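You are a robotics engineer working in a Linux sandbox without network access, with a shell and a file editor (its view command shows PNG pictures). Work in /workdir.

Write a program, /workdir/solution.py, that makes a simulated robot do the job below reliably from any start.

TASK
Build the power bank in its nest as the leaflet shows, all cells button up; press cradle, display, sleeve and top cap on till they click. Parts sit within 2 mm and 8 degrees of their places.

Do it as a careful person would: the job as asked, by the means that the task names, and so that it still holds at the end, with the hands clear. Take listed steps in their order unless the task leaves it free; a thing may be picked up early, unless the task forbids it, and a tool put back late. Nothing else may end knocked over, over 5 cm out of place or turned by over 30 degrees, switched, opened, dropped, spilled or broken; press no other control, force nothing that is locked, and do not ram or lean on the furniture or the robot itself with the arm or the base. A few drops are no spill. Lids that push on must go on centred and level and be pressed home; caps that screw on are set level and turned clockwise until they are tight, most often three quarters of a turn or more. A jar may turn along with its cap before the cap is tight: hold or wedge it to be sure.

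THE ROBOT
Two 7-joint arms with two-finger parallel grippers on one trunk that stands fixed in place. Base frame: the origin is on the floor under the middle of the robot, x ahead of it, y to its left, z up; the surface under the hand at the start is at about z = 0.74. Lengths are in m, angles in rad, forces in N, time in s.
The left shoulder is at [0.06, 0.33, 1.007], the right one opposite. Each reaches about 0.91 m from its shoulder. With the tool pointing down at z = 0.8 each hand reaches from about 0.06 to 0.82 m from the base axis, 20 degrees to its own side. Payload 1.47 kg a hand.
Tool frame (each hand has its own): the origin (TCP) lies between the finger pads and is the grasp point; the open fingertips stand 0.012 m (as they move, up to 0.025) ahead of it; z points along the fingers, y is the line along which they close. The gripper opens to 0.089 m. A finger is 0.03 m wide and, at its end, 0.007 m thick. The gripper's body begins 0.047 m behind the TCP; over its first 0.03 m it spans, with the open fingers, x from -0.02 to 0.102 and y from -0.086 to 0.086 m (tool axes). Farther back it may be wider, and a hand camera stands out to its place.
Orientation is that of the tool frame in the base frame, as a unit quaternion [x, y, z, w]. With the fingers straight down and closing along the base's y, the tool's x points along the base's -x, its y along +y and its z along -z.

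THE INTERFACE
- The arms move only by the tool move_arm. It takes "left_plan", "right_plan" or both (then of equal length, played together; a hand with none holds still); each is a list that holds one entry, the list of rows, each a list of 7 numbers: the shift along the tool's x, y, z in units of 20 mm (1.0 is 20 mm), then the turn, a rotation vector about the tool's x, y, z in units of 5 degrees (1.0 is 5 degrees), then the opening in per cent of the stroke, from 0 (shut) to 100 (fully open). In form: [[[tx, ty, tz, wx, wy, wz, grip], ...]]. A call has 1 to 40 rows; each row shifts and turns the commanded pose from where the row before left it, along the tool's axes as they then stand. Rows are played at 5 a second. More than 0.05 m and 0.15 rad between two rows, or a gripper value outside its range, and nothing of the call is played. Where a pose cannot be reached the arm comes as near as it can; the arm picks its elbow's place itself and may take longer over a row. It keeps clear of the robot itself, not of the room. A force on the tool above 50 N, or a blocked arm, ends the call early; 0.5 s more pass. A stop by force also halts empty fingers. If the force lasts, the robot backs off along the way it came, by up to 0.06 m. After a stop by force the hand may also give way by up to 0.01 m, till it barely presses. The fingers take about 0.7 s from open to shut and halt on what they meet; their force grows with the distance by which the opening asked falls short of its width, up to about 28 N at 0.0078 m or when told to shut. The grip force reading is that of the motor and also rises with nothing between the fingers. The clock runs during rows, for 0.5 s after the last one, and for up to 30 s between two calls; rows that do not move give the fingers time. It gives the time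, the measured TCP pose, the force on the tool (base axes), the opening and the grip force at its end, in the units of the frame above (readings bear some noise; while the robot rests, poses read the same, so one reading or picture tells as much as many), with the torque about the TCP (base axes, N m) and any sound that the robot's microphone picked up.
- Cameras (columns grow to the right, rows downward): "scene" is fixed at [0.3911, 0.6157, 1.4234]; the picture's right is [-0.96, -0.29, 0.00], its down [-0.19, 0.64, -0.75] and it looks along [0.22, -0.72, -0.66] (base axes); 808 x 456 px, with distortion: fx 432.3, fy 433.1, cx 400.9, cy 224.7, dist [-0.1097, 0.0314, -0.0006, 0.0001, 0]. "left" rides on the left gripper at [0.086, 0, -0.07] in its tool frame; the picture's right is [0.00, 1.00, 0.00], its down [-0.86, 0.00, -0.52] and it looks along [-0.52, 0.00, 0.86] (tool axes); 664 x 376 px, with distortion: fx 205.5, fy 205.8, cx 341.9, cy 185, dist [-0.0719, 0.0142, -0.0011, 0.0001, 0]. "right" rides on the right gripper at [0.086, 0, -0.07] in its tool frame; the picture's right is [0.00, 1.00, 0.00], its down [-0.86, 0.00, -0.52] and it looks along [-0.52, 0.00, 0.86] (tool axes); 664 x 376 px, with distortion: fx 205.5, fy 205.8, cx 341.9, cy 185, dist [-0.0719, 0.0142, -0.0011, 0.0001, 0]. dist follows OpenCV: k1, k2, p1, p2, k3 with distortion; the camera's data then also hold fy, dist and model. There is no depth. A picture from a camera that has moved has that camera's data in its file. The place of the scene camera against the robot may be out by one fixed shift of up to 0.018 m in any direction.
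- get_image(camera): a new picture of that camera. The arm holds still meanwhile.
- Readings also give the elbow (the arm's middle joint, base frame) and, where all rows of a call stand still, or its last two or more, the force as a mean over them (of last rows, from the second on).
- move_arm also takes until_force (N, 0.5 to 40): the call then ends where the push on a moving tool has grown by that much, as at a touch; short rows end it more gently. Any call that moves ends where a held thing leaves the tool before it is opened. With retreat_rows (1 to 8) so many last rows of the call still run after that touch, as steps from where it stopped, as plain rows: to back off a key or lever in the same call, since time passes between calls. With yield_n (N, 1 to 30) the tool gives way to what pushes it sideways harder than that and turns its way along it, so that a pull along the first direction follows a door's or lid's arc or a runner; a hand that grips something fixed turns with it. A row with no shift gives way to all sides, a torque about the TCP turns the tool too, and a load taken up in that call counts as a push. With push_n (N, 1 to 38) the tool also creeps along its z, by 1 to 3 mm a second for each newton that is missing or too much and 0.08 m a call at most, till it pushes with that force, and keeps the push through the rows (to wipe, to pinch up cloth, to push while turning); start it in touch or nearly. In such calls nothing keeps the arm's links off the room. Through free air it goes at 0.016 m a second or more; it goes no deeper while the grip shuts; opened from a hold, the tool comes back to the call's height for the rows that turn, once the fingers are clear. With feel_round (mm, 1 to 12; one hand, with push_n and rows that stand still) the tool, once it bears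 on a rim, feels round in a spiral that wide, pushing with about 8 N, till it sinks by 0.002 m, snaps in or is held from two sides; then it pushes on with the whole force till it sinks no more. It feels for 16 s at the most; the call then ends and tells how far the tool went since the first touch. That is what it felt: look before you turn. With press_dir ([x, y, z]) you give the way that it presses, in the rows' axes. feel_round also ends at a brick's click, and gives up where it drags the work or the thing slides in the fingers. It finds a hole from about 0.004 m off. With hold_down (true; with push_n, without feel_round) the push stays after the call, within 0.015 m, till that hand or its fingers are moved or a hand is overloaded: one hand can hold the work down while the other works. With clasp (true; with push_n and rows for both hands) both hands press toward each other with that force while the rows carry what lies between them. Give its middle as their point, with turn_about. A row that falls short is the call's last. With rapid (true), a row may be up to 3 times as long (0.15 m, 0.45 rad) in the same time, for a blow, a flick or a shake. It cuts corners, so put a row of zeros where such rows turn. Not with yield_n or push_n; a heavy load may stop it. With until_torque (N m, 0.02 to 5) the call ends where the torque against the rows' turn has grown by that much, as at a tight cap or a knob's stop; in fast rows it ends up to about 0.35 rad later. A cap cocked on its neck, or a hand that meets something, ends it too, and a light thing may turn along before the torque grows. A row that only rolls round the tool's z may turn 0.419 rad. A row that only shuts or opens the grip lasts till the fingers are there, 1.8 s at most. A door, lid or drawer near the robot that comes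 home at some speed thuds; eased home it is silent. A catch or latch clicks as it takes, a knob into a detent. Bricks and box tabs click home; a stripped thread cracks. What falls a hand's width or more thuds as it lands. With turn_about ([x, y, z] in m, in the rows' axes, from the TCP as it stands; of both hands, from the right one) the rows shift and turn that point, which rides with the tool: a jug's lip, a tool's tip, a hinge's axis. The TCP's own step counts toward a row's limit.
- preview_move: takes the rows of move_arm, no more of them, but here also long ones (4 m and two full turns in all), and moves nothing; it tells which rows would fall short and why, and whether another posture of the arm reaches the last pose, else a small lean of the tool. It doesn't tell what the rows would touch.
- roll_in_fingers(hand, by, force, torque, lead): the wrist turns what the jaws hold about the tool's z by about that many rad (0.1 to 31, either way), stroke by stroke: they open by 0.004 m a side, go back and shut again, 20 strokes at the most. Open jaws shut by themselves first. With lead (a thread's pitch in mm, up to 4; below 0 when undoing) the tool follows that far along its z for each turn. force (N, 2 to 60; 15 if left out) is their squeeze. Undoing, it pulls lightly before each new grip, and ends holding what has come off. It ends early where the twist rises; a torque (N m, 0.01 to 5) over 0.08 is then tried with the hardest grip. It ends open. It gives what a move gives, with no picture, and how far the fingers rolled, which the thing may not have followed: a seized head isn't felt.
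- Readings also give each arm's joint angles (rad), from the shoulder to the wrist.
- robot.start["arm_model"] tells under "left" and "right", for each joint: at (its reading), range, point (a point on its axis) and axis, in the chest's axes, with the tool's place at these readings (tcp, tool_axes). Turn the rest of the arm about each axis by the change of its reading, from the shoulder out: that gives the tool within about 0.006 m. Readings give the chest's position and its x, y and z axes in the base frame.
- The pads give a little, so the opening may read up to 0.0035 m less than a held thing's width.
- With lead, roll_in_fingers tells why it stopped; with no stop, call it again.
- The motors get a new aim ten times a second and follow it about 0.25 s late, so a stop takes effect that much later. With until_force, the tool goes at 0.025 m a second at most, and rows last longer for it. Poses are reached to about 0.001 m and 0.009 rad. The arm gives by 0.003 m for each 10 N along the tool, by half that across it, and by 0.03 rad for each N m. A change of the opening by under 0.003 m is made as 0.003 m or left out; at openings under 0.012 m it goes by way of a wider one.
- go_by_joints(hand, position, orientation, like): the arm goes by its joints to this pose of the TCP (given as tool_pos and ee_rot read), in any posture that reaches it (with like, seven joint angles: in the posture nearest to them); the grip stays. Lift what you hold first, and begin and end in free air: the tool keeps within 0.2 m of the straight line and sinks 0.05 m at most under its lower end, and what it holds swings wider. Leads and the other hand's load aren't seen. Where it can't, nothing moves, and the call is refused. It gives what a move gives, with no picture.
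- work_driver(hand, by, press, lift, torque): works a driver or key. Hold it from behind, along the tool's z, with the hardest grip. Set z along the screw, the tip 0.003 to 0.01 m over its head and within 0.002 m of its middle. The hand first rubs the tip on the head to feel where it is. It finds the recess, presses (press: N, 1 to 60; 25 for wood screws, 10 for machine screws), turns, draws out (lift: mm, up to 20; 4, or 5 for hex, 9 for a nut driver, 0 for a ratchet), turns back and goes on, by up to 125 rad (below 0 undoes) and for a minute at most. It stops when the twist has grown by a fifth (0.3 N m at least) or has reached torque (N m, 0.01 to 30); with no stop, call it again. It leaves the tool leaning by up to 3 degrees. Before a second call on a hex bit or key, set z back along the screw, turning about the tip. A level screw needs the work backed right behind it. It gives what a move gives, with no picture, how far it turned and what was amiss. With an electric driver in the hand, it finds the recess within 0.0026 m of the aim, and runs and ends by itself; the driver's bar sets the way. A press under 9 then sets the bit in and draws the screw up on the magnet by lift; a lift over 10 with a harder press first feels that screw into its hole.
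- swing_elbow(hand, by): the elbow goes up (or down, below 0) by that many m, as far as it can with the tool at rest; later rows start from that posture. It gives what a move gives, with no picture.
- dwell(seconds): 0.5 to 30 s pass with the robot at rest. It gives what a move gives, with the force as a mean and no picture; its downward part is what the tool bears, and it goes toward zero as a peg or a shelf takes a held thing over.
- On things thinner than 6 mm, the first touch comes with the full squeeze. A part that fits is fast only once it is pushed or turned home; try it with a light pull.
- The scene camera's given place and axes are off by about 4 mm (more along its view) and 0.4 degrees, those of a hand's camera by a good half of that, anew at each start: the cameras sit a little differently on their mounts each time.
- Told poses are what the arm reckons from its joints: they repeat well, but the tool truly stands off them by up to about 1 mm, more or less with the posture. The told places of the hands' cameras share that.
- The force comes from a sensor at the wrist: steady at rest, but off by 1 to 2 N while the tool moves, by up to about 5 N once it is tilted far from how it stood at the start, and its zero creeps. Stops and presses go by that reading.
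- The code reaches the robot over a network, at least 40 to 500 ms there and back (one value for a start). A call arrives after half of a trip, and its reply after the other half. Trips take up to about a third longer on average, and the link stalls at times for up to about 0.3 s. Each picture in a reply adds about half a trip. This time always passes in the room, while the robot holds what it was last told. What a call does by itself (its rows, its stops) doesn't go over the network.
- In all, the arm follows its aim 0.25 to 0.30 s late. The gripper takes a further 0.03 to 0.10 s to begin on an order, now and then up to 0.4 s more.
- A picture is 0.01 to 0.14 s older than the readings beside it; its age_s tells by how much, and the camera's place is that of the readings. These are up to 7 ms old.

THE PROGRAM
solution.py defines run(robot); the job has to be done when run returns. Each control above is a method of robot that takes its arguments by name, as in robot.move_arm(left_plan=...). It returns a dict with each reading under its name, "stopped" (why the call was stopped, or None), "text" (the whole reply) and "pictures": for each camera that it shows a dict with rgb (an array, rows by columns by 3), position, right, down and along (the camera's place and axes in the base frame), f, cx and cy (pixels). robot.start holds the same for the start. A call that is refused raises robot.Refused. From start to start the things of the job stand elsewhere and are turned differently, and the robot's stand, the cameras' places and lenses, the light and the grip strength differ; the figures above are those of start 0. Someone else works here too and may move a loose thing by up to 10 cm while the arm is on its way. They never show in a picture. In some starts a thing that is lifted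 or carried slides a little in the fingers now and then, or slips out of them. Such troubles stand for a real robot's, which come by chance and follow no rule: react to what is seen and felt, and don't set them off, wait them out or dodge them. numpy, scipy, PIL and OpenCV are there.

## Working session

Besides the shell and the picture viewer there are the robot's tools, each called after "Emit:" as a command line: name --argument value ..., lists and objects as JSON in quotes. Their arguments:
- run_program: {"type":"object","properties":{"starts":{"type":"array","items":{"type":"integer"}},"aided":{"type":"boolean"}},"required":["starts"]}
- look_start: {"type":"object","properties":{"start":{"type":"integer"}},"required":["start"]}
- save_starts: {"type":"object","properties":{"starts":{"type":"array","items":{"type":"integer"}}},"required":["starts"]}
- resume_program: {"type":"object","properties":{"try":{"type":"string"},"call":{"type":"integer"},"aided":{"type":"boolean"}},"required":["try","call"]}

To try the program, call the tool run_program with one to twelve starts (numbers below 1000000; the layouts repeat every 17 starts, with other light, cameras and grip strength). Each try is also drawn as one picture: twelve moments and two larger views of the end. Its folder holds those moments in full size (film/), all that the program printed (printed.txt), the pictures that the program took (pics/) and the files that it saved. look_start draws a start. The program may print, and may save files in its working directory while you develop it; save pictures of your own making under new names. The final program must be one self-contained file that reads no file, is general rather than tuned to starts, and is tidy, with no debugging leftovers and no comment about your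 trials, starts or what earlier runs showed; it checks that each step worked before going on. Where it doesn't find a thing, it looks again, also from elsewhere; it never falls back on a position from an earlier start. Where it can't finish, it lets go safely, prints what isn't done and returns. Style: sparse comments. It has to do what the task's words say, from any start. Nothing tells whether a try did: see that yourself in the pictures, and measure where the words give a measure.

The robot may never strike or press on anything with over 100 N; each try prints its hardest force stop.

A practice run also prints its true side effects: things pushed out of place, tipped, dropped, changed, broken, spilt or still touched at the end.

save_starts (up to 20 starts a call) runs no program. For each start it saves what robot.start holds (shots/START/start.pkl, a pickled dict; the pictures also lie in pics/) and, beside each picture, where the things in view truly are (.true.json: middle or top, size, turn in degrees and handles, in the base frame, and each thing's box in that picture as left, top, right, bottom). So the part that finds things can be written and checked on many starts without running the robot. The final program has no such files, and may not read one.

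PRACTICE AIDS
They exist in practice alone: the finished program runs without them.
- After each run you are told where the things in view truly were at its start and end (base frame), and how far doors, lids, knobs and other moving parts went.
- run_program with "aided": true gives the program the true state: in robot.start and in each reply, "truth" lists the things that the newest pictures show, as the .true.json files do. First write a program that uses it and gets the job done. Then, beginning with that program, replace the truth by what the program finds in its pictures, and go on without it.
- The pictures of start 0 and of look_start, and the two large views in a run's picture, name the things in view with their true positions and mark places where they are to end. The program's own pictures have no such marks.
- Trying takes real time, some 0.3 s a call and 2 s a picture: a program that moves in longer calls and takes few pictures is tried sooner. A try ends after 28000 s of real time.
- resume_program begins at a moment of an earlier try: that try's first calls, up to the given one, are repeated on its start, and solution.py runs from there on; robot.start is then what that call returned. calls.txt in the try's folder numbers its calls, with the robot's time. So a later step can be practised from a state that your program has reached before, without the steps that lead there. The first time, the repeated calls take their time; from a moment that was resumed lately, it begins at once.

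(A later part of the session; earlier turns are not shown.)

```bash
cd /workdir; sed -n 330,769p src/h_build.py
```

```text
            thing.score = self.bench.novelty(thing, pictures) * (not match.reversed)
            log('inspect', kind.name, round(float(match.score), 2), error, round(thing.score, 2))
            low = -1.8 < error[2] < (2.3 if kind is BOARD else min(step.seated, 1.8))
            if low and max(norm(error[:2]), norm(error[3:]) / 3) < 1.8 and thing.score > kind.good / 4:
                return True
        self.check_ends(thing, match)
        if thing.score < kind.good / 4:
            raise Trouble(f'the {kind.name} is not to be seen in its place')
        return False

    # ---- handling

    def grip(self, thing, grasp):
        """Shuts the jaws if they have got round the thing; tells whether they hold it."""
        arm, tool = grasp.arm, thing.T @ grasp.hold
        if norm(offsets(inv(tool) @ arm.T)[[0, 2]]) > 2:
            log('NOT REACHED', offsets(inv(tool) @ arm.T)[:3], arm.force)
            return False
        arm.move(jaws=grasp.width - 0.009)
        log('gripped', round(arm.opening / MM, 1), offsets(inv(tool) @ arm.T)[:3], arm.force)
        if abs(arm.opening - grasp.width) > 1.3 * MM + 0.01 * grasp.width:
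            return False
        miss = offsets(inv(tool) @ arm.T) * (1, 0, 1, 0, 1, 0)
        arm.take(thing, inv(grasp.hold @ twist(miss * UNITS)))
        return True

    def pick(self, thing, grasp, pictures):
        """Takes hold of a thing and lifts it a little; tells whether it came free."""
        arm, kind = grasp.arm, thing.kind
        away = backed_off(thing.T @ grasp.hold, grasp.opening, kind, thing.T)
        above = self.clear_of_all(arm, away)
        arm.go(above, above, away)
        last = arm.look()
        match = self.observe(thing, [last], (2, 2, 0.2, 0.5, 0.5, 3))
        log('last look', round(float(match.score), 2), offsets(inv(thing.T) @ match.T))
        unsure = match.reversed or kind.small and not self.bench.lies_flat(kind, thing.T)
        if unsure or norm(apply(match.T, kind.shape.middle) - thing.middle) > 1.2 * MM:
            both = self.recognise(thing, [*pictures, last], flat=False)
            log('BOTH', round(float(both.score), 2), offsets(inv(thing.T) @ both.T))
            again = self.observe(thing, [last], (0.5,) * 6, [both.T])
            log('AGAIN', round(float(again.score), 2), offsets(inv(both.T) @ again.T))
            enough = 0.4 * (thing.score + max(match.score, 0.7 * thing.score))
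            if both.score > enough and again.score > 0.45 * thing.score and not again.faint:
                before, thing.T, match = thing.T, levelled(both.T), both
                if not still_suits(grasp, before, thing.T):
                    return False
                arm.go(away := backed_off(thing.T @ grasp.hold, grasp.opening, kind, thing.T))
        shifted = norm(apply(match.T, kind.shape.middle) - thing.middle) > 3 * MM
        if shifted or match.faint or match.score < 0.45 * thing.score:
            raise Trouble(f'the {kind.name} has moved')
        tool = thing.T @ grasp.hold
        if arm.move(tool, stride=0.004, until_force=5):
            arm.trim(tool[2, 3])
        if not self.grip(thing, grasp):
            arm.go(away, jaws=grasp.opening)
            raise Trouble(f'the {kind.name} was missed')
        if arm.force[2] > 2.5 or arm.move(raised(arm.aim, 0.008), stride=0.004, until_force=5):
            return True
        if thing.stuck and arm.ease_out():
            return True
        log('STUCK', arm.force)
        thing.stuck += 1
        arm.move(tool)
        self.release(arm, grasp.opening - grasp.width)
        return False

    def fetch(self, thing, grasp):
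        """Looks at a thing and picks it up; a grasp that goes wrong is less readily chosen again."""
        try:
            pictures = self.sight(thing, grasp)
            return pictures and self.pick(thing, grasp, pictures)
        except Trouble:
            self.bench.failed.append(thing.T @ grasp.hold)
            raise

    def release(self, arm, gap):
        thing, arm.load = arm.load, None
        thing.T = arm.T @ arm.held
        away = backed_off(arm.aim, arm.opening + gap, thing.kind, thing.T)
        arm.go(away, self.clear_of_all(arm, away), jaws=arm.opening + gap, stride=0.02)

    def set_down(self, arm, goal):
        thing = arm.load
        self.travel(arm, goal @ inv(arm.held))
        self.check_load(arm, arm.look())
        tool = goal @ inv(arm.held)
        spare = gripper_corners(tool, arm.opening)[:, 2].min() - self.bench.table - MAT - 0.5 * MM
        low = raised(tool, -(min(spare, 0.004) if thing.kind.small else 0.004))
        arm.go(self.clear_of_all(arm, tool), raised(low, 0.019))
        arm.move(low, stride=1.2 * MM, until_force=2)
        log('set down', offsets(inv(tool) @ arm.T)[:3], arm.force)
        self.release(arm, 0.011)
        thing.T = goal

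    def hand_over(self, first, second):
        """Passes a thing from one hand to the other."""
        giver, taker, thing = first.arm, second.arm, first.arm.load
        self.travel(giver, first.goal @ inv(giver.held))
        self.check_load(giver, giver.look())
        self.parked.discard(taker)
        self.fly(taker, thing.T @ second.hold @ STANDOFF, second.opening)
        pictures, pads = [], giver.T @ shift(z=tip_ahead(giver.opening) - 4 * MM)
        for back in (0.05, 0):
            pictures.append(taker.look())
            pictures[-1].hand = np.concatenate([pictures[-1].hand, hand_quads(giver.T, giver.opening)])
            match = self.observe(thing, pictures, (2, 1.5, 2, 1.5, 4, 1.5), pivot=pads)
            log('offered', round(float(match.score), 2), offsets(inv(thing.T @ second.hold) @ match.T @ second.hold), taker.force)
            if match.score > 0.5 * thing.kind.good:
                thing.T = match.T
            tool = thing.T @ second.hold
            if back:
                self.check_ends(thing, match)
                taker.go(tool @ shift(z=-back))
        taken = taker.move(tool, stride=0.004, until_force=5) and self.grip(thing, second)
        log('taken', taken, taker.stopped, taker.force)
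        empty = giver if taken else taker
        empty.load = None
        empty.go(empty.aim @ shift(z=-0.09), jaws=(first if taken else second).opening, stride=0.015)
        if not taken:
            raise Trouble(f'the {thing.kind.name} was missed')
        match = self.observe(thing, [taker.look()], (0.7, 0.25, 0.7, 1, 2, 0.5), [taker.T @ taker.held], taker.T)
        log('received', round(float(match.score), 2), offsets(inv(taker.T) @ match.T @ inv(taker.held)))
        taker.take(thing, inv(taker.T) @ match.T)

    def nudge(self, thing, stroke):
        """Drags the plate along or round by its outer pads, and looks how far it has followed."""
        start, planner = self.bench.grounded(PLATE, thing.T), Planner(self.bench, self.arms, thing)
        places = [start @ twist(share * stroke * UNITS) for share in np.linspace(1, 0, 7)]
        holds = [downward((0, 0, 1.55 * MM + tip_ahead(0.07)), yaw) for yaw in (90, 270)]
        arm, hold = min(itertools.product(self.arms, holds), key=lambda choice: (choice[0] in self.parked)
                        + sum(planner.strain(choice[0], T, choice[1]) for T in places[::6]))
        tool = start @ hold
        log('NUDGE', arm.hand, start[:2, 3] / MM, round(yaw_of(start)), stroke)
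        self.travel(arm, tool, 0.07)
        arm.go(raised(tool, thing.top[2] - start[2, 3] + 0.003))
        arm.move(raised(tool, -0.003), stride=2 * MM, until_force=2)
        log('  on it', offsets(inv(tool) @ arm.T), arm.force)
        arm.move(places[0] @ inv(start) @ arm.aim, stride=0.003, push_n=2)
        log('  slid', offsets(inv(places[0] @ hold) @ arm.T), arm.force, arm.stopped)
        arm.go(raised(arm.T, 0.02))
        self.hover(arm, tool, places[2][:3, 3], 0.12)
        match = self.observe(thing, [arm.look()], (4, 4, 0.5, 2, 2, 8), places)
        log('  then', round(float(match.score), 2), offsets(inv(start) @ match.T))
        if match.score < PLATE.good:
            raise Trouble(f'the {PLATE.name} is not where it was slid to')
        thing.T = self.bench.settled(PLATE, match.T)

    def slide(self, thing):
        """The plate is too thin to be taken off the mat, so it is slid till one end stands out over the mat's edge."""
        if tilt_of(thing.T) > 25 or thing.middle[2] < self.bench.table + MAT:
            raise Trouble(f'the {PLATE.name} cannot be taken hold of')
        for goal in Planner(self.bench, self.arms, thing).slide_way():
            log('SLIDE TO', goal[:2, 3] / MM, round(yaw_of(goal)))
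            for _ in range(10):
                turn = wrap(yaw_of(goal) - yaw_of(thing.T), 180)
                way = (goal - thing.T)[:2, 3] @ goal[:2, 0] * np.sign(goal[:, 0] @ thing.T[:, 0]) / MM
                if abs(turn) > 6:
                    self.nudge(thing, np.r_[0, 0, 0, 0, 0, np.clip(2.2 * turn, -40, 40)])
                elif abs(way) > 3:
                    self.nudge(thing, np.r_[np.clip(way + np.sign(way), -50, 50), 0, 0, 0, 0, 0])
                else:
                    break

    def put_aside(self):
        for arm in [arm for arm in self.arms if arm.load]:
            planner, hold = Planner(self.bench, [arm], arm.load, arm.T @ arm.held), inv(arm.held)
            hanging = (arm.T if tilt_of(arm.T) > 125 else spin('y', 180)) @ arm.held
            places = planner.free_stands() + planner.free_places(levelled(pose(R=hanging[:3, :3]), 60))
            costs = [min(planner.strain(arm, T, hold), 100) + 20 * (i >= len(planner.free_stands()))
                     + min(planner.crowding(raised(T, 4 * MM), hold, arm.width + 0.006, MM), 50)
                     for i, T in enumerate(places)]
            self.set_down(arm, places[np.argmin(costs)])

    def lower(self, arm, step, home):
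        """Lowers the part to its place, feeling for the way at a rim; tells how many mm it stayed above it."""
        def height(T):
            return (T[2, 3] - home[2, 3]) / MM

        points, end = Planner(self.bench, self.arms, arm.load).points, -4
        if step.kind is CELL:
            end = next((h for h in range(2, step.drop)
                        if clearance(raised(home, h * MM), arm.opening + 0.004, points) > 1.5 * MM), step.drop)
        for _ in step.rims:
            heights = [height(arm.aim)]
            while heights[-1] > end:
                near = any(-4 < heights[-1] - rim < 5 for rim in (*step.rims, 0))
                heights.append(max(end, heights[-1] - (1.3 if near else 4.5)))
            arm.move(*(raised(home, h * MM) for h in heights), until_force=3)
            log('lower', (arm.T[:3, 3] - home[:3, 3]) / MM, arm.force)
            before = height(arm.T)
            if before < step.seated or self.clicked and step.kind in CLICKING:
                break
            if step.kind is CAP or step.kind is SLEEVE and before > 50:  # dragging here would upset the button
                arm.probe(home[2, 3] + (step.seated - 0.4) * MM)
            else:
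                arm.feel()
            log('FEEL', (arm.T[:3, 3] - home[:3, 3]) / MM, arm.force, arm.stopped[28:70])
            if height(arm.T) < step.seated + 0.3 or height(arm.T) > before - 1.5:
                break
            home = raised(arm.aim, -height(arm.aim) * MM)
        return height(arm.T)

    def glance_at_button(self, picture):
        button, = self.bench.all(BUTTON)
        standing = self.observe(button, [picture], (1, 1, 1.5, 3, 3, 3))
        if self.or_toppled(button, button.T, standing, [picture], 0.1) is not standing:
            raise Trouble(f'the {BUTTON.name} seems to have toppled')

    def insert(self, arm, step, turn):
        """Brings the held part into its place, or so near to it that it can be pressed in."""
        def home():
            return self.seat(step) @ turn @ inv(arm.held)

        kind, start = step.kind, (step.rims[0] + 4) * MM
        for tries, (x, y) in enumerate([(0, 0)] + circle(0, 0, 0.8 * MM, 3)):
            top = np.r_[self.seat(step)[:2, 3], max(thing.top[2] for thing in self.stack)]
            self.hover(arm, home(), top, 0.14)
            picture = arm.look()
            self.check_load(arm, picture)
            self.track(step, [picture])
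            if kind is CAP:
                self.glance_at_button(picture)
            above = self.clear_of_all(arm, raised(home(), start))
            arm.go(above, above, raised(home(), start))
            if kind is not CAP:
                self.check_load(arm, arm.look())
            aim = shift(x, y) @ home()
            height = self.lower(arm, step, aim)
            astray = norm((arm.T - aim)[:2, 3]) > 3 * MM and kind not in (CELL, BAR, SLEEVE)
            spare = 3 if kind is BAR else 2 if tries == 3 and kind is not CAP else 0.3
            if height < step.seated + spare and not astray:
                if kind in CLICKING and kind is not CAP and height < step.seated + 0.3 and not self.clicked:
                    arm.push(19 if kind is SLEEVE else 36, aim[2, 3] - 3 * MM)
                if kind is BAR:  # feeling round may have drawn it onto the rim of its channel
                    arm.move(raised(aim, height * MM), stride=1.5 * MM, until_force=5)
                return
            arm.go(raised(arm.aim, 3 * MM), raised(aim, (height + 3) * MM), raised(aim, start), stride=0.004)
        raise Trouble(f'the {kind.name} does not go in')

    def across(self, arm, point):
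        """The pose at this point that has the fingers down and closing across the power bank."""
        return downward(point, yaw_of(self.stack[-1].T) + 90 + 90 * arm.side)

    def press(self, arm, step, thing):
        """Presses a part home with the fingertips, rubbing it in if it lies on a rim; tells whether it got there."""
        kind = step.kind
        height = {PLATE: 0.0031, SPACER: 0.0104}.get(kind, kind.size[2])
        tool = self.across(arm, np.r_[thing.top[:2], self.seat(step)[2, 3] + height + tip_ahead(0)])
        self.travel(arm, tool, 0.0)
        arm.move(raised(tool, -0.004), stride=2 * MM, until_force=3)
        log('TOUCH', (arm.T[:3, 3] - tool[:3, 3]) / MM, arm.force)

        def gap():
            return (arm.T[2, 3] - tool[2, 3]) / MM

        if (step.seated + 0.3 if kind in CLICKING else 1.3) < gap() < step.rims[-1] + 2:
            arm.feel()
            log('RUB', (arm.T[:3, 3] - tool[:3, 3]) / MM, arm.force, arm.stopped[28:70])
        if kind in CLICKING:
            if -1.5 < gap() < step.seated + 1 and not self.clicked:
                arm.push(38, tool[2, 3] - 3 * MM)
            return self.clicked
        if kind in (CELL, SPACER) and 1.3 < gap() < step.seated + 3:
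            arm.push(20, tool[2, 3])
        return abs(gap()) < 1.3

    def comb(self, arm, step, bar):
        """Takes a bar that lies on the rim of its channel by the fin, and lets it go right over the channel."""
        tool = self.across(arm, self.seat(step)[:3, 3] + (4.5 * MM + tip_ahead(0)) * UP)
        start = tool @ shift(apply(inv(tool), bar.middle)[0])
        self.travel(arm, start, 0.014)
        if arm.move(start, stride=0.003, until_force=3):
            arm.trim(tool[2, 3])
            arm.move(tool, jaws=0.0, stride=1.5 * MM)
        log('COMB', offsets(inv(tool) @ start)[0], offsets(inv(tool) @ arm.T)[:3], arm.force, arm.opening / MM)
        arm.go(self.clear_of_all(arm, tool), jaws=0.008, stride=0.01)
        return self.inspect(arm, step, bar)

    def press_sleeve(self, arm, step, sleeve):
        """Presses with the roots of the fingers. The sleeve latches only one way up and looks the same both ways,
        so without a click it is drawn off again as a thing that stands on its head."""
        sleeve.T = self.seat(step)
        tool = self.across(arm, sleeve.top - 0.038 * UP)
        self.travel(arm, tool, 0.058)
        arm.go(tool, stride=0.005, until_force=5)
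        arm.move(jaws=0.038)
        gripped = abs(arm.opening - SLEEVE.size[1]) < 3.5 * MM
        if gripped:
            arm.push(38, tool[2, 3] - 6 * MM)
        arm.go(tool, raised(tool, 0.041), jaws=0.054, stride=0.012)
        if gripped and not self.clicked:
            arm.move(jaws=0.038)
            log('REGRIP', round(arm.opening / MM, 1), arm.force)
            sleeve.turn_over()
            arm.take(sleeve, inv(arm.T) @ sleeve.T)
        arm.go(raised(tool, 0.126), stride=0.004 if arm.load else 0.02)
        return self.clicked

    # ---- the steps

    def route(self, step, thing):
        """The grasps that bring a part to its place or else to a better place, and whether it is the former."""
        goals = [self.seat(step) @ spin('z', yaw) for yaw in range(0, 360, step.kind.period or 45)]
        planner, drop = Planner(self.bench, self.arms, thing), step.drop * MM
        if any(arm.load for arm in self.arms):
            return planner.relay(goals, drop), True
        direct = planner.best(goals, drop) if tilt_of(thing.T) < 50 else []
        if cost_of(direct) < 10:
            return direct, True
        places = planner.free_stands() or planner.free_places(np.eye(4))
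        detour = planner.lay(places)
        then = detour and Planner(self.bench, self.arms, thing, detour[0].goal).best(goals, drop)
        if direct and cost_of(direct) < cost_of(then) + 6:
            return direct, True
        if then and (direct or cost_of(detour) < 22):
            return detour, False
        long = step.kind in (CELL, SLEEVE)
        relay = planner.relay(goals, drop) if long else planner.relay(places[:24:2] if places[4:] else places)
        if cost_of(relay) < cost_of(detour) + cost_of(then):
            return relay, long
        return detour or planner.shuffle(), False

    def plan(self, step):
        """The handiest part for this step, with its route."""
        def awkward(thing):
            distance, tilt = norm((thing.middle - self.nest.middle)[:2]), tilt_of(thing.T)
            return thing.stuck, distance < 0.04 and tilt < 5, tilt > 20 and distance > 0.07, distance

        for thing in sorted(self.loose(step.kind), key=awkward):
            grasps, direct = self.route(step, thing)
            if grasps or step.kind is PLATE:
                return thing, grasps, direct
        why = 'cannot be taken hold of' if self.loose(step.kind) else 'is not to be seen'
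        raise Trouble(f'the {step.kind.name} {why}')

    def centred(self, step, thing):
        error = apply(inv(self.seat(step)), thing.middle)[:2] / MM
        return np.abs(error).max() < 1.9 if step.kind is CAP else norm(error) < (5.5 if step.kind is BAR else 3.5)

    def check_cap(self, arm, step, cap):
        """The cap also clicks with its lip outside the sleeve, and then cannot be drawn off with one hand."""
        self.hover(arm, arm.aim, cap.top, 0.13)
        cap.T = self.observe(cap, [arm.look()], (1, 1, 1.5, 3, 3, 3), [self.seat(step)]).T
        log('clicked cap', offsets(inv(self.seat(step)) @ cap.T))
        if norm((cap.T - self.seat(step))[:2, 3]) > 2.5 * MM:
            raise RuntimeError(f'the {CAP.name} has clicked beside its place')

    def finish(self, arm, step, thing):
        """Checks a part that was let go at its place and presses it if need be; tells whether it is home."""
        kind = step.kind
        seen = (kind not in CLICKING or kind is CAP and not self.clicked) and self.inspect(arm, step, thing)
        done, seat = self.clicked if kind in CLICKING else seen, self.seat(step)
        trust = {PLATE: 1, SPACER: 1, BAR: 1, BOARD: 0.5}.get(kind, 0) * done
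        error = offsets(inv(seat) @ thing.T) * (1, 1, 0, 0, 0, 1) * trust
        if not done and self.centred(step, thing) and kind not in (BOARD, BUTTON):
            done = {SLEEVE: self.press_sleeve, BAR: self.comb}.get(kind, self.press)(arm, step, thing)
        if done and kind is CAP:
            self.check_cap(arm, step, thing)
        if done:
            thing.T = seat @ twist(error * UNITS)
            self.stack.append(thing)
        return done

    def button_stays(self):
        """The button stands loose in its socket, so its step is gone over again before the cap hides it."""
        button, = self.bench.all(BUTTON)
        if any(norm((cap.middle - button.middle)[:2]) < 0.06 and cap.top[2] > button.top[2]
               for cap in self.loose(CAP)):
            return True
        self.stack.remove(button)
        return self.advance(self.open_steps()[0])

    def advance(self, step):
        """One go at a step; tells whether the part is in its place by now."""
        for thing in self.loose(step.kind):
            error = inv(self.seat(step)) @ thing.T
            askew = max(tilt_of(error), abs(wrap(yaw_of(error), step.kind.period or 1)))
            near = norm(error[:2, 3]) < 3.5 * MM and askew < 6 and error[2, 3] < (step.seated + 2) * MM
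            if near or step.kind is CAP and self.clicked:
                arm = min(self.arms, key=lambda arm: arm in self.parked)
                self.hover(arm, self.across(arm, thing.top), thing.top, 0.13)
                if self.finish(arm, step, thing):
                    return True
        if step.kind is CAP and not self.button_stays():
            return False
        thing, grasps, direct = self.plan(step)
        self.handled = thing
        if not grasps:
            self.slide(thing)
            return False
        first, arm, goal = grasps[0], grasps[-1].arm, grasps[-1].goal
        turn = inv(self.seat(step)) @ goal
        for grasp, T in zip(grasps, (thing.T, goal)): log('grasp', grasp.arm.hand, 'direct' if direct else 'STAGE', round(grasp.cost, 1), grasp.hold[:3, 3] / MM, round(180 - tilt_of(T @ grasp.hold)), round(grasp.width / MM))
        if not first.arm.load and not self.fetch(thing, first):
            return False
        if len(grasps) > 1:
            self.hand_over(*grasps)
        if not direct:
            self.set_down(arm, goal)
            return False
        self.insert(arm, step, turn)
        self.release(arm, 0.004)
        done = self.finish(arm, step, thing)
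        if not done and step.kind is not SLEEVE:
            raise Trouble(f'the {step.kind.name} is not home')
        return done

    def build(self):
        """Works through the steps, looking over the table again after each mishap."""
        mishaps, goes, in_doubt, most = 0, 0, False, 0
        while self.open_steps() and mishaps < 12 and goes < 32:
            goes += 1
            try:
                if not self.stack:
                    self.get_ready()
                step = self.open_steps()[0]
                if in_doubt:
                    self.review(step)
                in_doubt = False
                log.save(self)
                if self.advance(step):
                    self.arms[0].clicks = self.arms[1].clicks = 0
                if len(self.stack) > most:
                    mishaps, goes, most = 0, 0, len(self.stack)
            except Trouble as trouble:
                print(f'{trouble}; looking again')
                log('TROUBLE', trouble)
                mishaps, in_doubt = mishaps + 1, True


def run(robot):
    builder = Builder(robot)
    for action in (builder.build, builder.put_aside, builder.withdraw):
        try:
            action()
        except Exception as error:
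            log.trace()
            print(f'stopped: {error!r}')
    left = [step.kind.name for step in builder.open_steps()]
    print('not done: ' + ', '.join(left) if left else 'the power bank is built')
```

```bash
cd /workdir; cat src/d_vision.py; cat dev/glance.py; cat dev/btn2.py
```

```text
# ---------------------------------------------------------------- matching shapes to pictures

GAMMA = 2.2
FINE = 3  # rendered samples along a pixel's side
VIVID = (2 * np.eye(3) - 1 / 3).astype(np.float32)  # hue counts twice as much as brightness


def blur(image, sigma):
    return cv2.GaussianBlur(image, (0, 0), sigma).reshape(image.shape)


def grow(mask, pixels):
    return cv2.dilate(mask.astype(np.uint8), cv2.getStructuringElement(cv2.MORPH_ELLIPSE, (2 * pixels + 1,) * 2)) > 0


def rasterize(quads, focal, cx, cy, width, height):
    """Index of the nearest quad (or -1) and its inverse depth per pixel; quads are in the camera's frame."""
    normal = np.cross(quads[:, 2] - quads[:, 0], quads[:, 3] - quads[:, 1])
    offset = (normal * quads[:, 0]).sum(1)
    shown = np.flatnonzero((offset < -1e-13) & (quads[:, :, 2].min(1) > 0.01))
    quads, plane = quads[shown], normal[shown] / offset[shown, None]
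    u = quads[..., 0] / quads[..., 2] * focal + cx
    v = quads[..., 1] / quads[..., 2] * focal + cy
    top = np.ceil(v.min(1)).clip(0, height).astype(int)
    count = np.ceil(v.max(1)).clip(0, height).astype(int) - top
    face = np.repeat(np.arange(len(shown)), count)
    row = np.arange(count.sum()) + np.repeat(top - np.cumsum(count) + count, count)
    u0, v0, u1, v1 = u[face], v[face], np.roll(u, 1, 1)[face], np.roll(v, 1, 1)[face]
    cut = (v0 <= row[:, None]) != (v1 <= row[:, None])
    x = u0 + (row[:, None] - v0) * (u1 - u0) / np.where(cut, v1 - v0, 1)
    left = np.ceil(np.where(cut, x, np.inf).min(1).clip(0, width)).astype(int)
    length = (np.ceil(np.where(cut, x, -np.inf).max(1).clip(0, width)).astype(int) - left).clip(0)
    plane = plane[face] * 2.0 ** 30
    slope = (plane[:, 0] / focal).astype(np.int64) << 16
    first = (plane[:, 0] * (left - cx) / focal + plane[:, 1] * (row - cy) / focal + plane[:, 2]).astype(np.int64)
    start = np.cumsum(length) - length
    run = np.arange(length.sum())
    keys = np.repeat((first << 16) + shown[face] + 1 - slope * start, length) + np.repeat(slope, length) * run
    nearest = np.zeros(width * height, np.int64)
    np.maximum.at(nearest, run + np.repeat(row * width + left - start, length), keys)
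    nearest = nearest.reshape(height, width)
    return (nearest & 0xFFFF).astype(np.int32) - 1, nearest.astype(np.float32) * 2.0 ** -46


def hand_quads(tool, opening):
    return apply(tool, Shape(finger_faces(opening) + linkage_faces(opening)).quads)


class Picture:
    """A hand camera's picture; `frame` is the camera's pose and `hand` the gripper's faces in the room."""

    def __init__(self, data, tool, mount, opening):
        self.light = 255 * (np.asarray(data['rgb'], np.float32) / 255) ** GAMMA
        self.focal = np.array([data['f'], data.get('fy', data['f'])])
        self.centre = np.array([data['cx'], data['cy']]) - 0.5
        self.dist = data.get('dist', np.zeros(5))
        self.tool, self.frame, self.opening = tool, tool @ mount, opening
        self.hand = hand_quads(tool, opening)

    def pixels(self, rays):
        depth = np.maximum(rays[..., 2], 1e-6)
        x, y = rays[..., 0] / depth, rays[..., 1] / depth
        k1, k2, p1, p2, k3 = self.dist
        r2 = np.minimum(x * x + y * y, 20)
        gain = 1 + r2 * (k1 + r2 * (k2 + r2 * k3))
        bent = np.stack([x * gain + 2 * p1 * x * y + p2 * (r2 + 2 * x * x),
                         y * gain + 2 * p2 * x * y + p1 * (r2 + 2 * y * y)], -1)
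        return np.where(r2[..., None] < 20, bent * self.focal + self.centre, -9).astype(np.float32)

    def sample(self, rays, image):
        """Colours along these rays of the camera's frame, and which of them lie in the picture."""
        pixels = self.pixels(rays)
        inside = cv2.remap(np.ones(image.shape[:2], np.uint8), pixels, None, cv2.INTER_NEAREST) > 0
        return cv2.remap(image, pixels, None, cv2.INTER_CUBIC, borderMode=cv2.BORDER_REPLICATE), inside


class Window:
    """An undistorted cut-out of a picture around a shape."""

    def __init__(self, picture, shape, T, zoom=1.0, margin=10, cover=None):
        corners = apply(inv(picture.frame) @ T, shape.corners)
        ahead = unit(corners.mean(0))
        across = unit(np.cross([0.12, 1, 0], ahead))
        self.turn = pose(R=np.array([across, np.cross(ahead, across), ahead]).T)
        self.picture = picture
        self.focal = picture.focal[0] * zoom / max(ahead[2], 0.6)
        corners = corners @ self.turn[:3, :3]
        spots = (corners[:, :2] / np.maximum(corners[:, 2:], 0.01)).clip(-1.2, 1.2) * self.focal
        self.cx, self.cy = margin - spots.min(0)
        self.width, self.height = (np.ptp(spots, axis=0) + 2 * margin + 1).astype(int)
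        x, y = np.meshgrid(np.arange(self.width) - self.cx, np.arange(self.height) - self.cy)
        rays = np.dstack([x, y, np.full(x.shape, self.focal)]) @ self.turn[:3, :3].T
        source = picture.light if zoom >= 1 else blur(picture.light, 0.55 * np.sqrt(zoom ** -2 - 1))
        self.image, self.valid = picture.sample(rays, source)
        self.view = inv(picture.frame @ self.turn)
        self.cover = self.draw(picture.hand if cover is None else np.concatenate([picture.hand, cover]), 1)[1]

    def draw(self, quads, fine):
        return rasterize(apply(self.view, quads), self.focal * fine, (self.cx + 0.5) * fine - 0.5,
                         (self.cy + 0.5) * fine - 0.5, self.width * fine, self.height * fine)

    def render(self, shape, T):
        """Shade of each fine sample (the last is the background), its inverse depth, and the pixels in plain view."""
        index, near = self.draw(apply(T, shape.quads), FINE)
        body = near[FINE // 2::FINE, FINE // 2::FINE]
        body = np.where(body > 0, body, cv2.dilate(np.ascontiguousarray(body), np.ones((13, 13))))
        hidden = self.cover > body * (1 + 1.5 * MM * body)
        return np.r_[shape.group, len(shape.shades)].astype(np.int32)[index], near, self.valid & ~grow(hidden, 2)

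    def coverage(self, shade, n):
        cell = (np.arange(self.height * FINE) // FINE)[:, None] * self.width + np.arange(self.width * FINE) // FINE
        share = np.bincount((cell * n + shade).ravel(), minlength=self.width * self.height * n)
        return share.reshape(self.height, self.width, n).astype(np.float32) / FINE ** 2

    def sensitivity(self, shade, near, paint, M):
        """Change of the rendered colours with each of the six motions of the shape at M."""
        size = self.width * self.height
        change = np.zeros((6, 3, size), np.float32)
        for axis, (dy, dx) in enumerate(((0, 1), (1, 0))):
            y, x = np.nonzero(shade[:shade.shape[0] - dy, :shade.shape[1] - dx] != shade[dy:, dx:])
            keep = np.maximum(shade[y, x], shade[y + dy, x + dx]) < len(paint)
            y, x = y[keep], x[keep]
            row, column = y // FINE, x // FINE
            jump = (paint[shade[y, x], row, column] - paint[shade[y + dy, x + dx], row, column]) / FINE
            close = np.maximum(near[y, x], near[y + dy, x + dx])
            ray = np.c_[(x / FINE - self.cx) / self.focal, (y / FINE - self.cy) / self.focal, np.ones(len(x))]
            pull = (np.eye(3)[axis] - np.outer(ray[:, axis], UP)) * (self.focal * close)[:, None] @ M[:3, :3]
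            flow = np.c_[pull, np.cross(apply(inv(M), ray / close[:, None]), pull)]
            for i, c in itertools.product(range(6), range(3)):
                change[i, c] += np.bincount(row * self.width + column, flow[:, i] * jump[:, c], size)
        return np.ascontiguousarray(change.reshape(18, self.height, self.width).transpose(1, 2, 0))

    def compare(self, shape, T, sheen=True):
        """Paints the shape at T in the colours that suit best; tells how well that fits and how to move it."""
        n = len(shape.shades)
        shade, near, clear = self.render(shape, T)
        share = self.coverage(shade, n + 1)
        body = share[..., n] < 0.5
        used = clear & grow(body, 5)
        area = share[clear][:, :n].sum(0)
        if (body & clear).sum() < 10:
            return None
        image = self.image @ VIVID
        present = np.flatnonzero(share[..., :n].any((0, 1)))
        soft = blur(np.ascontiguousarray(share[..., np.r_[present, n]]), 0.6)
        paint = np.zeros((n + 1, self.height, self.width, 3), np.float32)
        around = (clear & ~grow(body, 2)).astype(np.float32)[..., None] + 1e-4
        paint[n] = blur(image * around, 2.0) / blur(around, 2.0)
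        goal = image - soft[..., -1:] * paint[n]
        for k in np.flatnonzero(area[present] > 150) if sheen else ():
            inside = clear & ~grow(share[..., present[k]] < 0.99, 1)
            if inside.sum() > 60:
                gate = inside.astype(np.float32)[..., None]
                paint[present[k]] = blur((image - image[inside].mean(0)) * gate, 4.0) / (blur(gate, 4.0) + 0.02)
                goal -= soft[..., k:k + 1] * paint[present[k]]
        gate = used.astype(np.float32)[..., None]
        balance = 0.85 * blur(gate, 0.6) / (blur(gate, 2.5) + 1e-4)
        gain = ((blur(self.image.mean(2), 1.5)[used, None].clip(0) + 1.5) / 255) ** (1 / GAMMA - 1) / GAMMA

        def edges(layers):
            layers = layers * gate
            return (blur(layers, 0.6) - balance * blur(layers, 2.5))[used] * gain

        basis, goal = edges(soft[..., :-1]), edges(goal)
        weight, misfit = np.ones((len(goal), 1), np.float32), np.zeros(used.shape, np.float32)
        for _ in range(2):
            gram = basis.T @ (basis * weight) + 0.002 * np.eye(len(present))
            tints = np.linalg.solve(gram, basis.T @ (goal * weight) + 0.002 * image[body & clear].mean(0))
            residual = goal - basis @ tints.astype(np.float32)
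            misfit[used] = (residual ** 2).sum(1)
            local = blur(misfit, 2.0)[used]
            weight = (1 / (1 + local / (6 * np.median(local) + 18)))[:, None].astype(np.float32)
        paint[present] += tints[:, None, None].astype(np.float32)
        change = edges(blur(self.sensitivity(shade, near, paint, self.view @ T), 0.6)).reshape(-1, 6, 3)
        gram = basis.T @ (basis * weight) + 0.002 * np.eye(len(present))
        hessian, gradient = np.zeros((6, 6)), np.zeros(6)
        for c in range(3):
            part = change[..., c] - basis @ np.linalg.solve(gram, basis.T @ (change[..., c] * weight))
            hessian += part.T @ (part * weight)
            gradient += (part * weight).T @ residual[:, c]
        variance = 100 * ((weight * residual ** 2).sum() / weight.sum() + 1)
        colours = np.zeros((n, 3))
        colours[present] = 255 * ((tints @ inv(VIVID)).clip(0) / 255) ** (1 / GAMMA)
        plain = (edges(image - image[used].mean(0)) ** 2).sum(1)
        rim = (clear & body & grow(~body, 1))[used]
        inner = (clear & ~grow(~body, 1)).astype(np.float32)[..., None] + 1e-4
        step = np.linalg.norm((blur(image * inner, 1.2) / blur(inner, 1.2) - paint[n])[used] * gain, axis=1)
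        return dict(outline=step[rim], beside=self.image[used & ~grow(body, 1)], colours=colours, area=area,
                    hessian=hessian / variance, gradient=gradient / variance,
                    left=np.sqrt(misfit[used] + 4).sum(), whole=np.sqrt(plain + 4).sum())


class Match:
    """A shape's pose in some pictures, with the share of their edges that it explains."""

    def __init__(self, shape, T, results):
        self.shape, self.T, self.results = shape, T, results
        self.score = 1 - sum(r['left'] for r in results) / sum(r['whole'] for r in results) if results else 0.0
        outline = np.concatenate([[0]] + [r['outline'] for r in results])
        self.contrast, self.faint = np.percentile(outline, 20), np.median(outline) < 7
        # Only a cell's button end is grey, and only the top of the display has digits, of the plate brass pads and
        # of the board a blue coat.
        self.reversed = (self.greyness('ring') < 0.72 or self.greyness('foot') > 0.75
                         or np.mean(self.colour('digit') - self.colour('screen')) < 2.5
                         or self.warmth('pad') - self.warmth('plate') < 0.025 and self.colour('plate').min() < 245
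                         or self.blueness('board') < 0 or self.blueness('border:under') > 0)
        self.score -= 0.08 * self.reversed
        # The button is red all over, and nothing else is.
        if results and shape is BUTTON.shape:
            flank, beside = self.colour('button:0'), np.concatenate([r['beside'] for r in results])
            spill = (beside[:, 0] > 3 * beside[:, 1:].max(1) + 0.5).sum() / sum(r['area'].sum() for r in results)
            self.score -= 0.15 * (flank[0] < 0.85 * flank.max()) + min(spill, 0.2)

    def colour(self, shade):
        picked = np.array([name == shade for name in self.shape.shades])
        area = sum(r['area'][picked].sum() for r in self.results)
        total = sum((r['area'][picked] @ r['colours'][picked] for r in self.results), np.zeros(3))
        return total / (area if area > 60 else np.nan)

    def greyness(self, shade):
        return self.colour(shade).min() / (self.colour(shade).max() + 1)

    def blueness(self, shade):
        return self.colour(shade) @ (0, -1, 1)

    def warmth(self, shade):
        return self.colour(shade) @ (1, 0, -1) / (self.colour(shade).max() + 1)


def best_of(matches):
    return max(matches, key=lambda match: match.score)


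def fit(shape, T, pictures, leeway, zooms=(0.5, 1.0), cover=None, rounds=8, pivot=None):
    """Moves the shape from T until it matches the pictures. The leeway is in mm and degrees along the pivot's axes,
    or else along the room's axes at the shape's middle."""
    M = inv(pose(apply(T, shape.middle)) if pivot is None else pivot) @ T
    lever = np.block([[M[:3, :3], np.cross(M[:3, 3], M[:3, :3].T).T], [np.zeros((3, 3)), M[:3, :3]]])
    lever /= (np.maximum(leeway, 1e-3) * UNITS)[:, None]
    stiffness, start, results = lever.T @ lever, T, []
    reach = norm(shape.high - shape.low) / 2
    for zoom in zooms:
        windows = [Window(picture, shape, T, zoom, cover=cover) for picture in pictures]
        before = np.zeros(6)
        for _ in range(rounds):
            results = [r for r in (window.compare(shape, T, zoom >= 1) for window in windows) if r]
            if not results:
                break
            away = inv(start) @ T
            hessian = sum(r['hessian'] for r in results) + stiffness
            step = np.linalg.solve(hessian, sum(r['gradient'] for r in results)
                                   - stiffness @ np.r_[away[:3, 3], rotvec(away)])
            same_way = step @ hessian @ before > 0.5 * np.sqrt((step @ hessian @ step) * (before @ hessian @ before))
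            T, before = T @ twist(step * (1.8 if same_way else 1.0)), step
            if norm(step[:3]) + reach * norm(step[3:]) < 0.04 * MM / zoom ** 3:
                break
    return Match(shape, T, results)
import sys; sys.path.insert(0,'/workdir/dev')
from st import *
import glob
for d in sorted(glob.glob('/workdir/runs/0*_start*/dev.txt'), reverse=True):
    n,s=map(int,re.search(r'(\d+)_start(\d+)',d).groups())
    if n<57 or n>66: continue
    L=open(d).read().split('\n'); st=None
    for l in L:
        if '== STEP' in l: st=int(l.split()[0]) if 'top cap' in l else None
        elif st and 'in hand top cap' in l: last=int(l.split()[0])
        elif st and 'track spacer' in l and int(l.split()[0])==last:
            try:
                B=state(n,s,st); p=picat(n,s,last); B.bench.things=[t for t in B.bench.things if t.kind is not CAP]
                B.track(STEPS[-1],[p]); b,=B.bench.all(BUTTON)
                m=B.observe(b,[p],(1,1,1.5,3,3,3))
                t=B.observe(b,[p],(1.5,1.5,2,15,15,20),[BUTTON.turned(b.T,spin('z',y)@spin('y',70)) for y in range(0,360,45)])
                print(n,s,last,'stand %.2f toppled %.2f lead %.2f tilt %.0f'%(m.score,t.score,t.score-m.score,tilt_of(t.T)),offsets(inv(b.T)@m.T).round(1),'ALARM' if t.score>m.score+.1 and 30<tilt_of(t.T)<150 else '',flush=True)
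            except Exception as e: print(n,s,last,repr(e),flush=True)
import sys,re; sys.path.insert(0,'/workdir/dev')
from st import *
def one(d):
    if 'built' not in open(d+'/printed.txt').read(): return
    F=sorted(glob.glob(d+'/pics/*.json'),key=lambda f:-int(os.path.basename(f).split('_')[0]))[:2]; out=[]
    if not F: return
    s=int(d.split('start')[1])%17
    x,y={13:(.62,-.085),14:(.57,-.035),15:(.57,.065),16:(.62,.065),0:(.62,-.035),1:(.57,.015),2:(.57,.015),3:(.57,-.035),4:(.62,-.085),5:(.57,.015),6:(.57,.065),7:(.57,.065),8:(.62,-.035),9:(.57,-.035),10:(.57,.015),11:(.57,-.035),12:(.57,.015)}[s]
    for f in F[:1]:
        j=json.load(open(f)); im=cv2.imread(f[:-4]+'png'); v=apply(inv(told(j)),np.array([x,y-.029,.846])); u=v[:2]/v[2]*j['f']+(j['cx'],j['cy']); r=.008/v[2]*j['f']
        c=cv2.warpAffine(im,np.float32([[36/r,0,36-u[0]*36/r],[0,36/r,36-u[1]*36/r]]),(72,72),flags=cv2.INTER_CUBIC)
    c=(255*(c/255.)**.6).astype(np.uint8); L=open(d+'/dev.txt').read() if os.path.exists(d+'/dev.txt') else ''
    cv2.putText(c,d.split('start')[1]+'F'*L[L.find('== STEP 17'):].count('FEEL'),(1,10),0,.38,(0,255,255),1); return c
D=sorted(sum((glob.glob('runs/%03d_*'%int(n)) for n in sys.argv[1:]),[]))
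C=[c for c in multiprocessing.Pool(2).map(one,D) if c is not None]; print(len(C),len(D))
C+=[np.zeros_like(C[0])]*(-len(C)%16); cv2.imwrite('/tmp/a.png',np.vstack([np.hstack(C[i:i+16]) for i in range(0,len(C),16)]))
```

```bash
cd /workdir; cat runs/073_start209/printed.txt; cat /tmp/m2.py; python3 /tmp/m2.py 73 209 "(0.571,-0.013,0.84)" 694 698 700 702 729 731 733 735 738 740 754 759 770; ls runs/073_start209/pics | tail -50 | tr '\n' ' '
```

```text
the cell slipped out of the fingers; looking again
the button seems to have toppled; looking again
the button cannot be taken hold of; looking again
the power bank is built
import sys; sys.path.insert(0,'/workdir/dev')
from lib import *
def crops(n,s,names,pt,size=390,half=0.07,f='/tmp/a.png',cols=4,gm=.6):
    d=rundir(n,s); out=[]
    for nm in names:
        fn=glob.glob(d+'/pics/%s_*.json'%nm)[0]; j=json.load(open(fn)); im=cv2.imread(fn[:-4]+'png')[:,:,::-1]
        F=told(j); v=apply(inv(F),np.array(pt)); u=v[:2]/v[2]*j['f']+(j['cx'],j['cy']); r=int(max(20,half/v[2]*j['f']))
        M=np.float32([[size/2/r,0,size/2-u[0]*size/2/r],[0,size/2/r,size/2-u[1]*size/2/r]])
        c=cv2.warpAffine(np.ascontiguousarray(im),M,(size,size),flags=cv2.INTER_CUBIC); c=(255*(c/255.)**gm).astype(np.uint8)
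        cv2.putText(c,os.path.basename(fn)[:-5],(2,14),0,.5,(255,255,0),1); out.append(c)
    sheet(out,f,cols)
if __name__=='__main__':
    crops(int(sys.argv[1]),int(sys.argv[2]),sys.argv[4:],eval(sys.argv[3]))
671_left.json 671_left.png 674_left.json 674_left.png 679_right.json 679_right.png 682_right.json 682_right.png 685_right.json 685_right.png 688_right.json 688_right.png 691_right.json 691_right.png 694_right.json 694_right.png 698_right.json 698_right.png 700_right.json 700_right.png 702_right.json 702_right.png 712_right.json 712_right.png 719_right.json 719_right.png 721_right.json 721_right.png 729_right.json 729_right.png 731_right.json 731_right.png 734_right.json 734_right.png 736_right.json 736_right.png 738_right.json 738_right.png 740_right.json 740_right.png 745_left.json 745_left.png 747_left.json 747_left.png 754_left.json 754_left.png 759_left.json 759_left.png 770_left.json 770_left.png Traceback (most recent call last):
  File "/tmp/m2.py", line 13, in <module>
    crops(int(sys.argv[1]),int(sys.argv[2]),sys.argv[4:],eval(sys.argv[3]))
    ~~~~~^^^^^^^^^^^^^^^^^^^^^^^^^^^^^^^^^^^^^^^^^^^^^^^^^^^^^^^^^^^^^^^^^^
  File "/tmp/m2.py", line 6, in crops
    fn=glob.glob(d+'/pics/%s_*.json'%nm)[0]; j=json.load(open(fn)); im=cv2.imread(fn[:-4]+'png')[:,:,::-1]
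       ~~~~~~~~~~~~~~~~~~~~~~~~~~~~~~~~~^^^
IndexError: list index out of range
```

```bash
cd /workdir; timeout 200 python3 dev/btn2.py 73; cp /tmp/a.png /tmp/b73.png; cat dev/audit.py
```

```text
10 12
import sys; sys.path.insert(0,'/workdir/dev')
from lib import *
def stack(x,y,n):
    S=[Thing(BASE,shift(x,y,0.746)@spin('z',-90))]
    for st in STEPS[:n]:
        sup,=(t for t in S if t.kind is st.support); S.append(Thing(st.kind,sup.T@pose(np.multiply(st.place,MM))))
    return S
def one(a):
    n,s,x,y=a; d=rundir(n,s); P=[]
    for f in sorted(glob.glob(d+'/pics/*.json'),key=lambda f:int(os.path.basename(f).split('_')[0])):
        j=json.load(open(f))
        if 'scene' in f: continue
        F=told(j); v=apply(inv(F),np.array([x,y,.83]))
        if norm(v)<.2 and v[2]>.7*norm(v) and np.hypot(F[0,3]-x,F[1,3]-y)<.1:
            j['rgb']=cv2.imread(f[:-4]+'png')[:,:,::-1]; p=Picture(j,F@inv(CAMERA),CAMERA,.03); p.f=f; P.append(p)
    out=[]; S=stack(x,y,18); T=S[0].T
    def colour(p,pts):
        v=apply(inv(p.frame),np.array(pts)); uv=(v[:,:2]/v[:,2:]*p.focal+p.centre).round().astype(int).clip(0,(663,375))
        return 255*(p.light[uv[:,1],uv[:,0]]/255)**(1/GAMMA)
    at=lambda pts:apply(T,np.array(pts)*MM)
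    gold=lambda p:np.sort((colour(p,at([(a,b,11.8) for a,b in SITES]))@(1,0,-1)))[2:].mean()
    cells=lambda p:np.sort(colour(p,at([(a,b,77.5) for a,b in SITES])).min(1))[1]+np.sort(colour(p,at([(a+8.3,b,77) for a,b in SITES]))@(-1,1,0))[3]
    bars=lambda p:np.sort(colour(p,at([(a,b,79) for a in (-33,-20,20,33) for b in (-10,10)]))@(1,0,-1))[0]
    red=lambda p:colour(p,[S[16].top])[0]@(1,-.5,-.5)+.5*min(np.sort(colour(p,at([(a,b,87.2) for a in (-30,0,15,30) for b in (-14,14)]))@(-1,0,1))[1],25)
    i1=int(np.argmax([gold(p) for p in P[:25]])); i3=30+int(np.argmax([bars(p) for p in P[30:]])); i4=int(np.argmax([red(p) for p in P]))
    i2=i1+int(np.argmax([fit(merged(S[3:11],T),T,[p],(2,2,2,0,0,1),rounds=2).score if k>i3-i1-22 else 0 for k,p in enumerate(P[i1:i3])]))
    for i,sh in ((i1,S[1:2]),(i2,S[3:11]),(i3,S[11:14]),(i4,S[14:17]),(len(P)-1,S[18:])):
        im=np.ascontiguousarray(overlay(P[i],merged(sh,T),T,size=210,lines=False))
        cv2.putText(im,'%d %s'%(s,os.path.basename(P[i].f)[:-5]),(2,12),0,.45,(255,255,0),1); out.append(im)
    return out
if __name__=='__main__':
    os.system('rm -f /tmp/audit*.png'); n=int(sys.argv[1]); A=[(n,*[t(v) for t,v in zip((int,float,float),a.split(','))]) for a in sys.argv[2:]]
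    R=multiprocessing.Pool(2).map(one,A,1)
    for k in range(0,len(R),6): sheet([r[j] for j in range(5) for r in R[k:k+6]],'/tmp/audit%d.png'%(k//6),cols=len(R[k:k+6]))
```

```bash
cd /workdir; python3 /tmp/m2.py 73 209 "(0.571,-0.013,0.84)" 694 698 700 702 729 731 734 736 738 740 759 770; python3 - <<'E'
import cv2
a=cv2.imread('/tmp/b73.png')[:, :720]; cv2.imwrite('/tmp/b73s.png',cv2.resize(a,None,fx=2,fy=2,interpolation=cv2.INTER_CUBIC))
E
```

```text
(no output)
```

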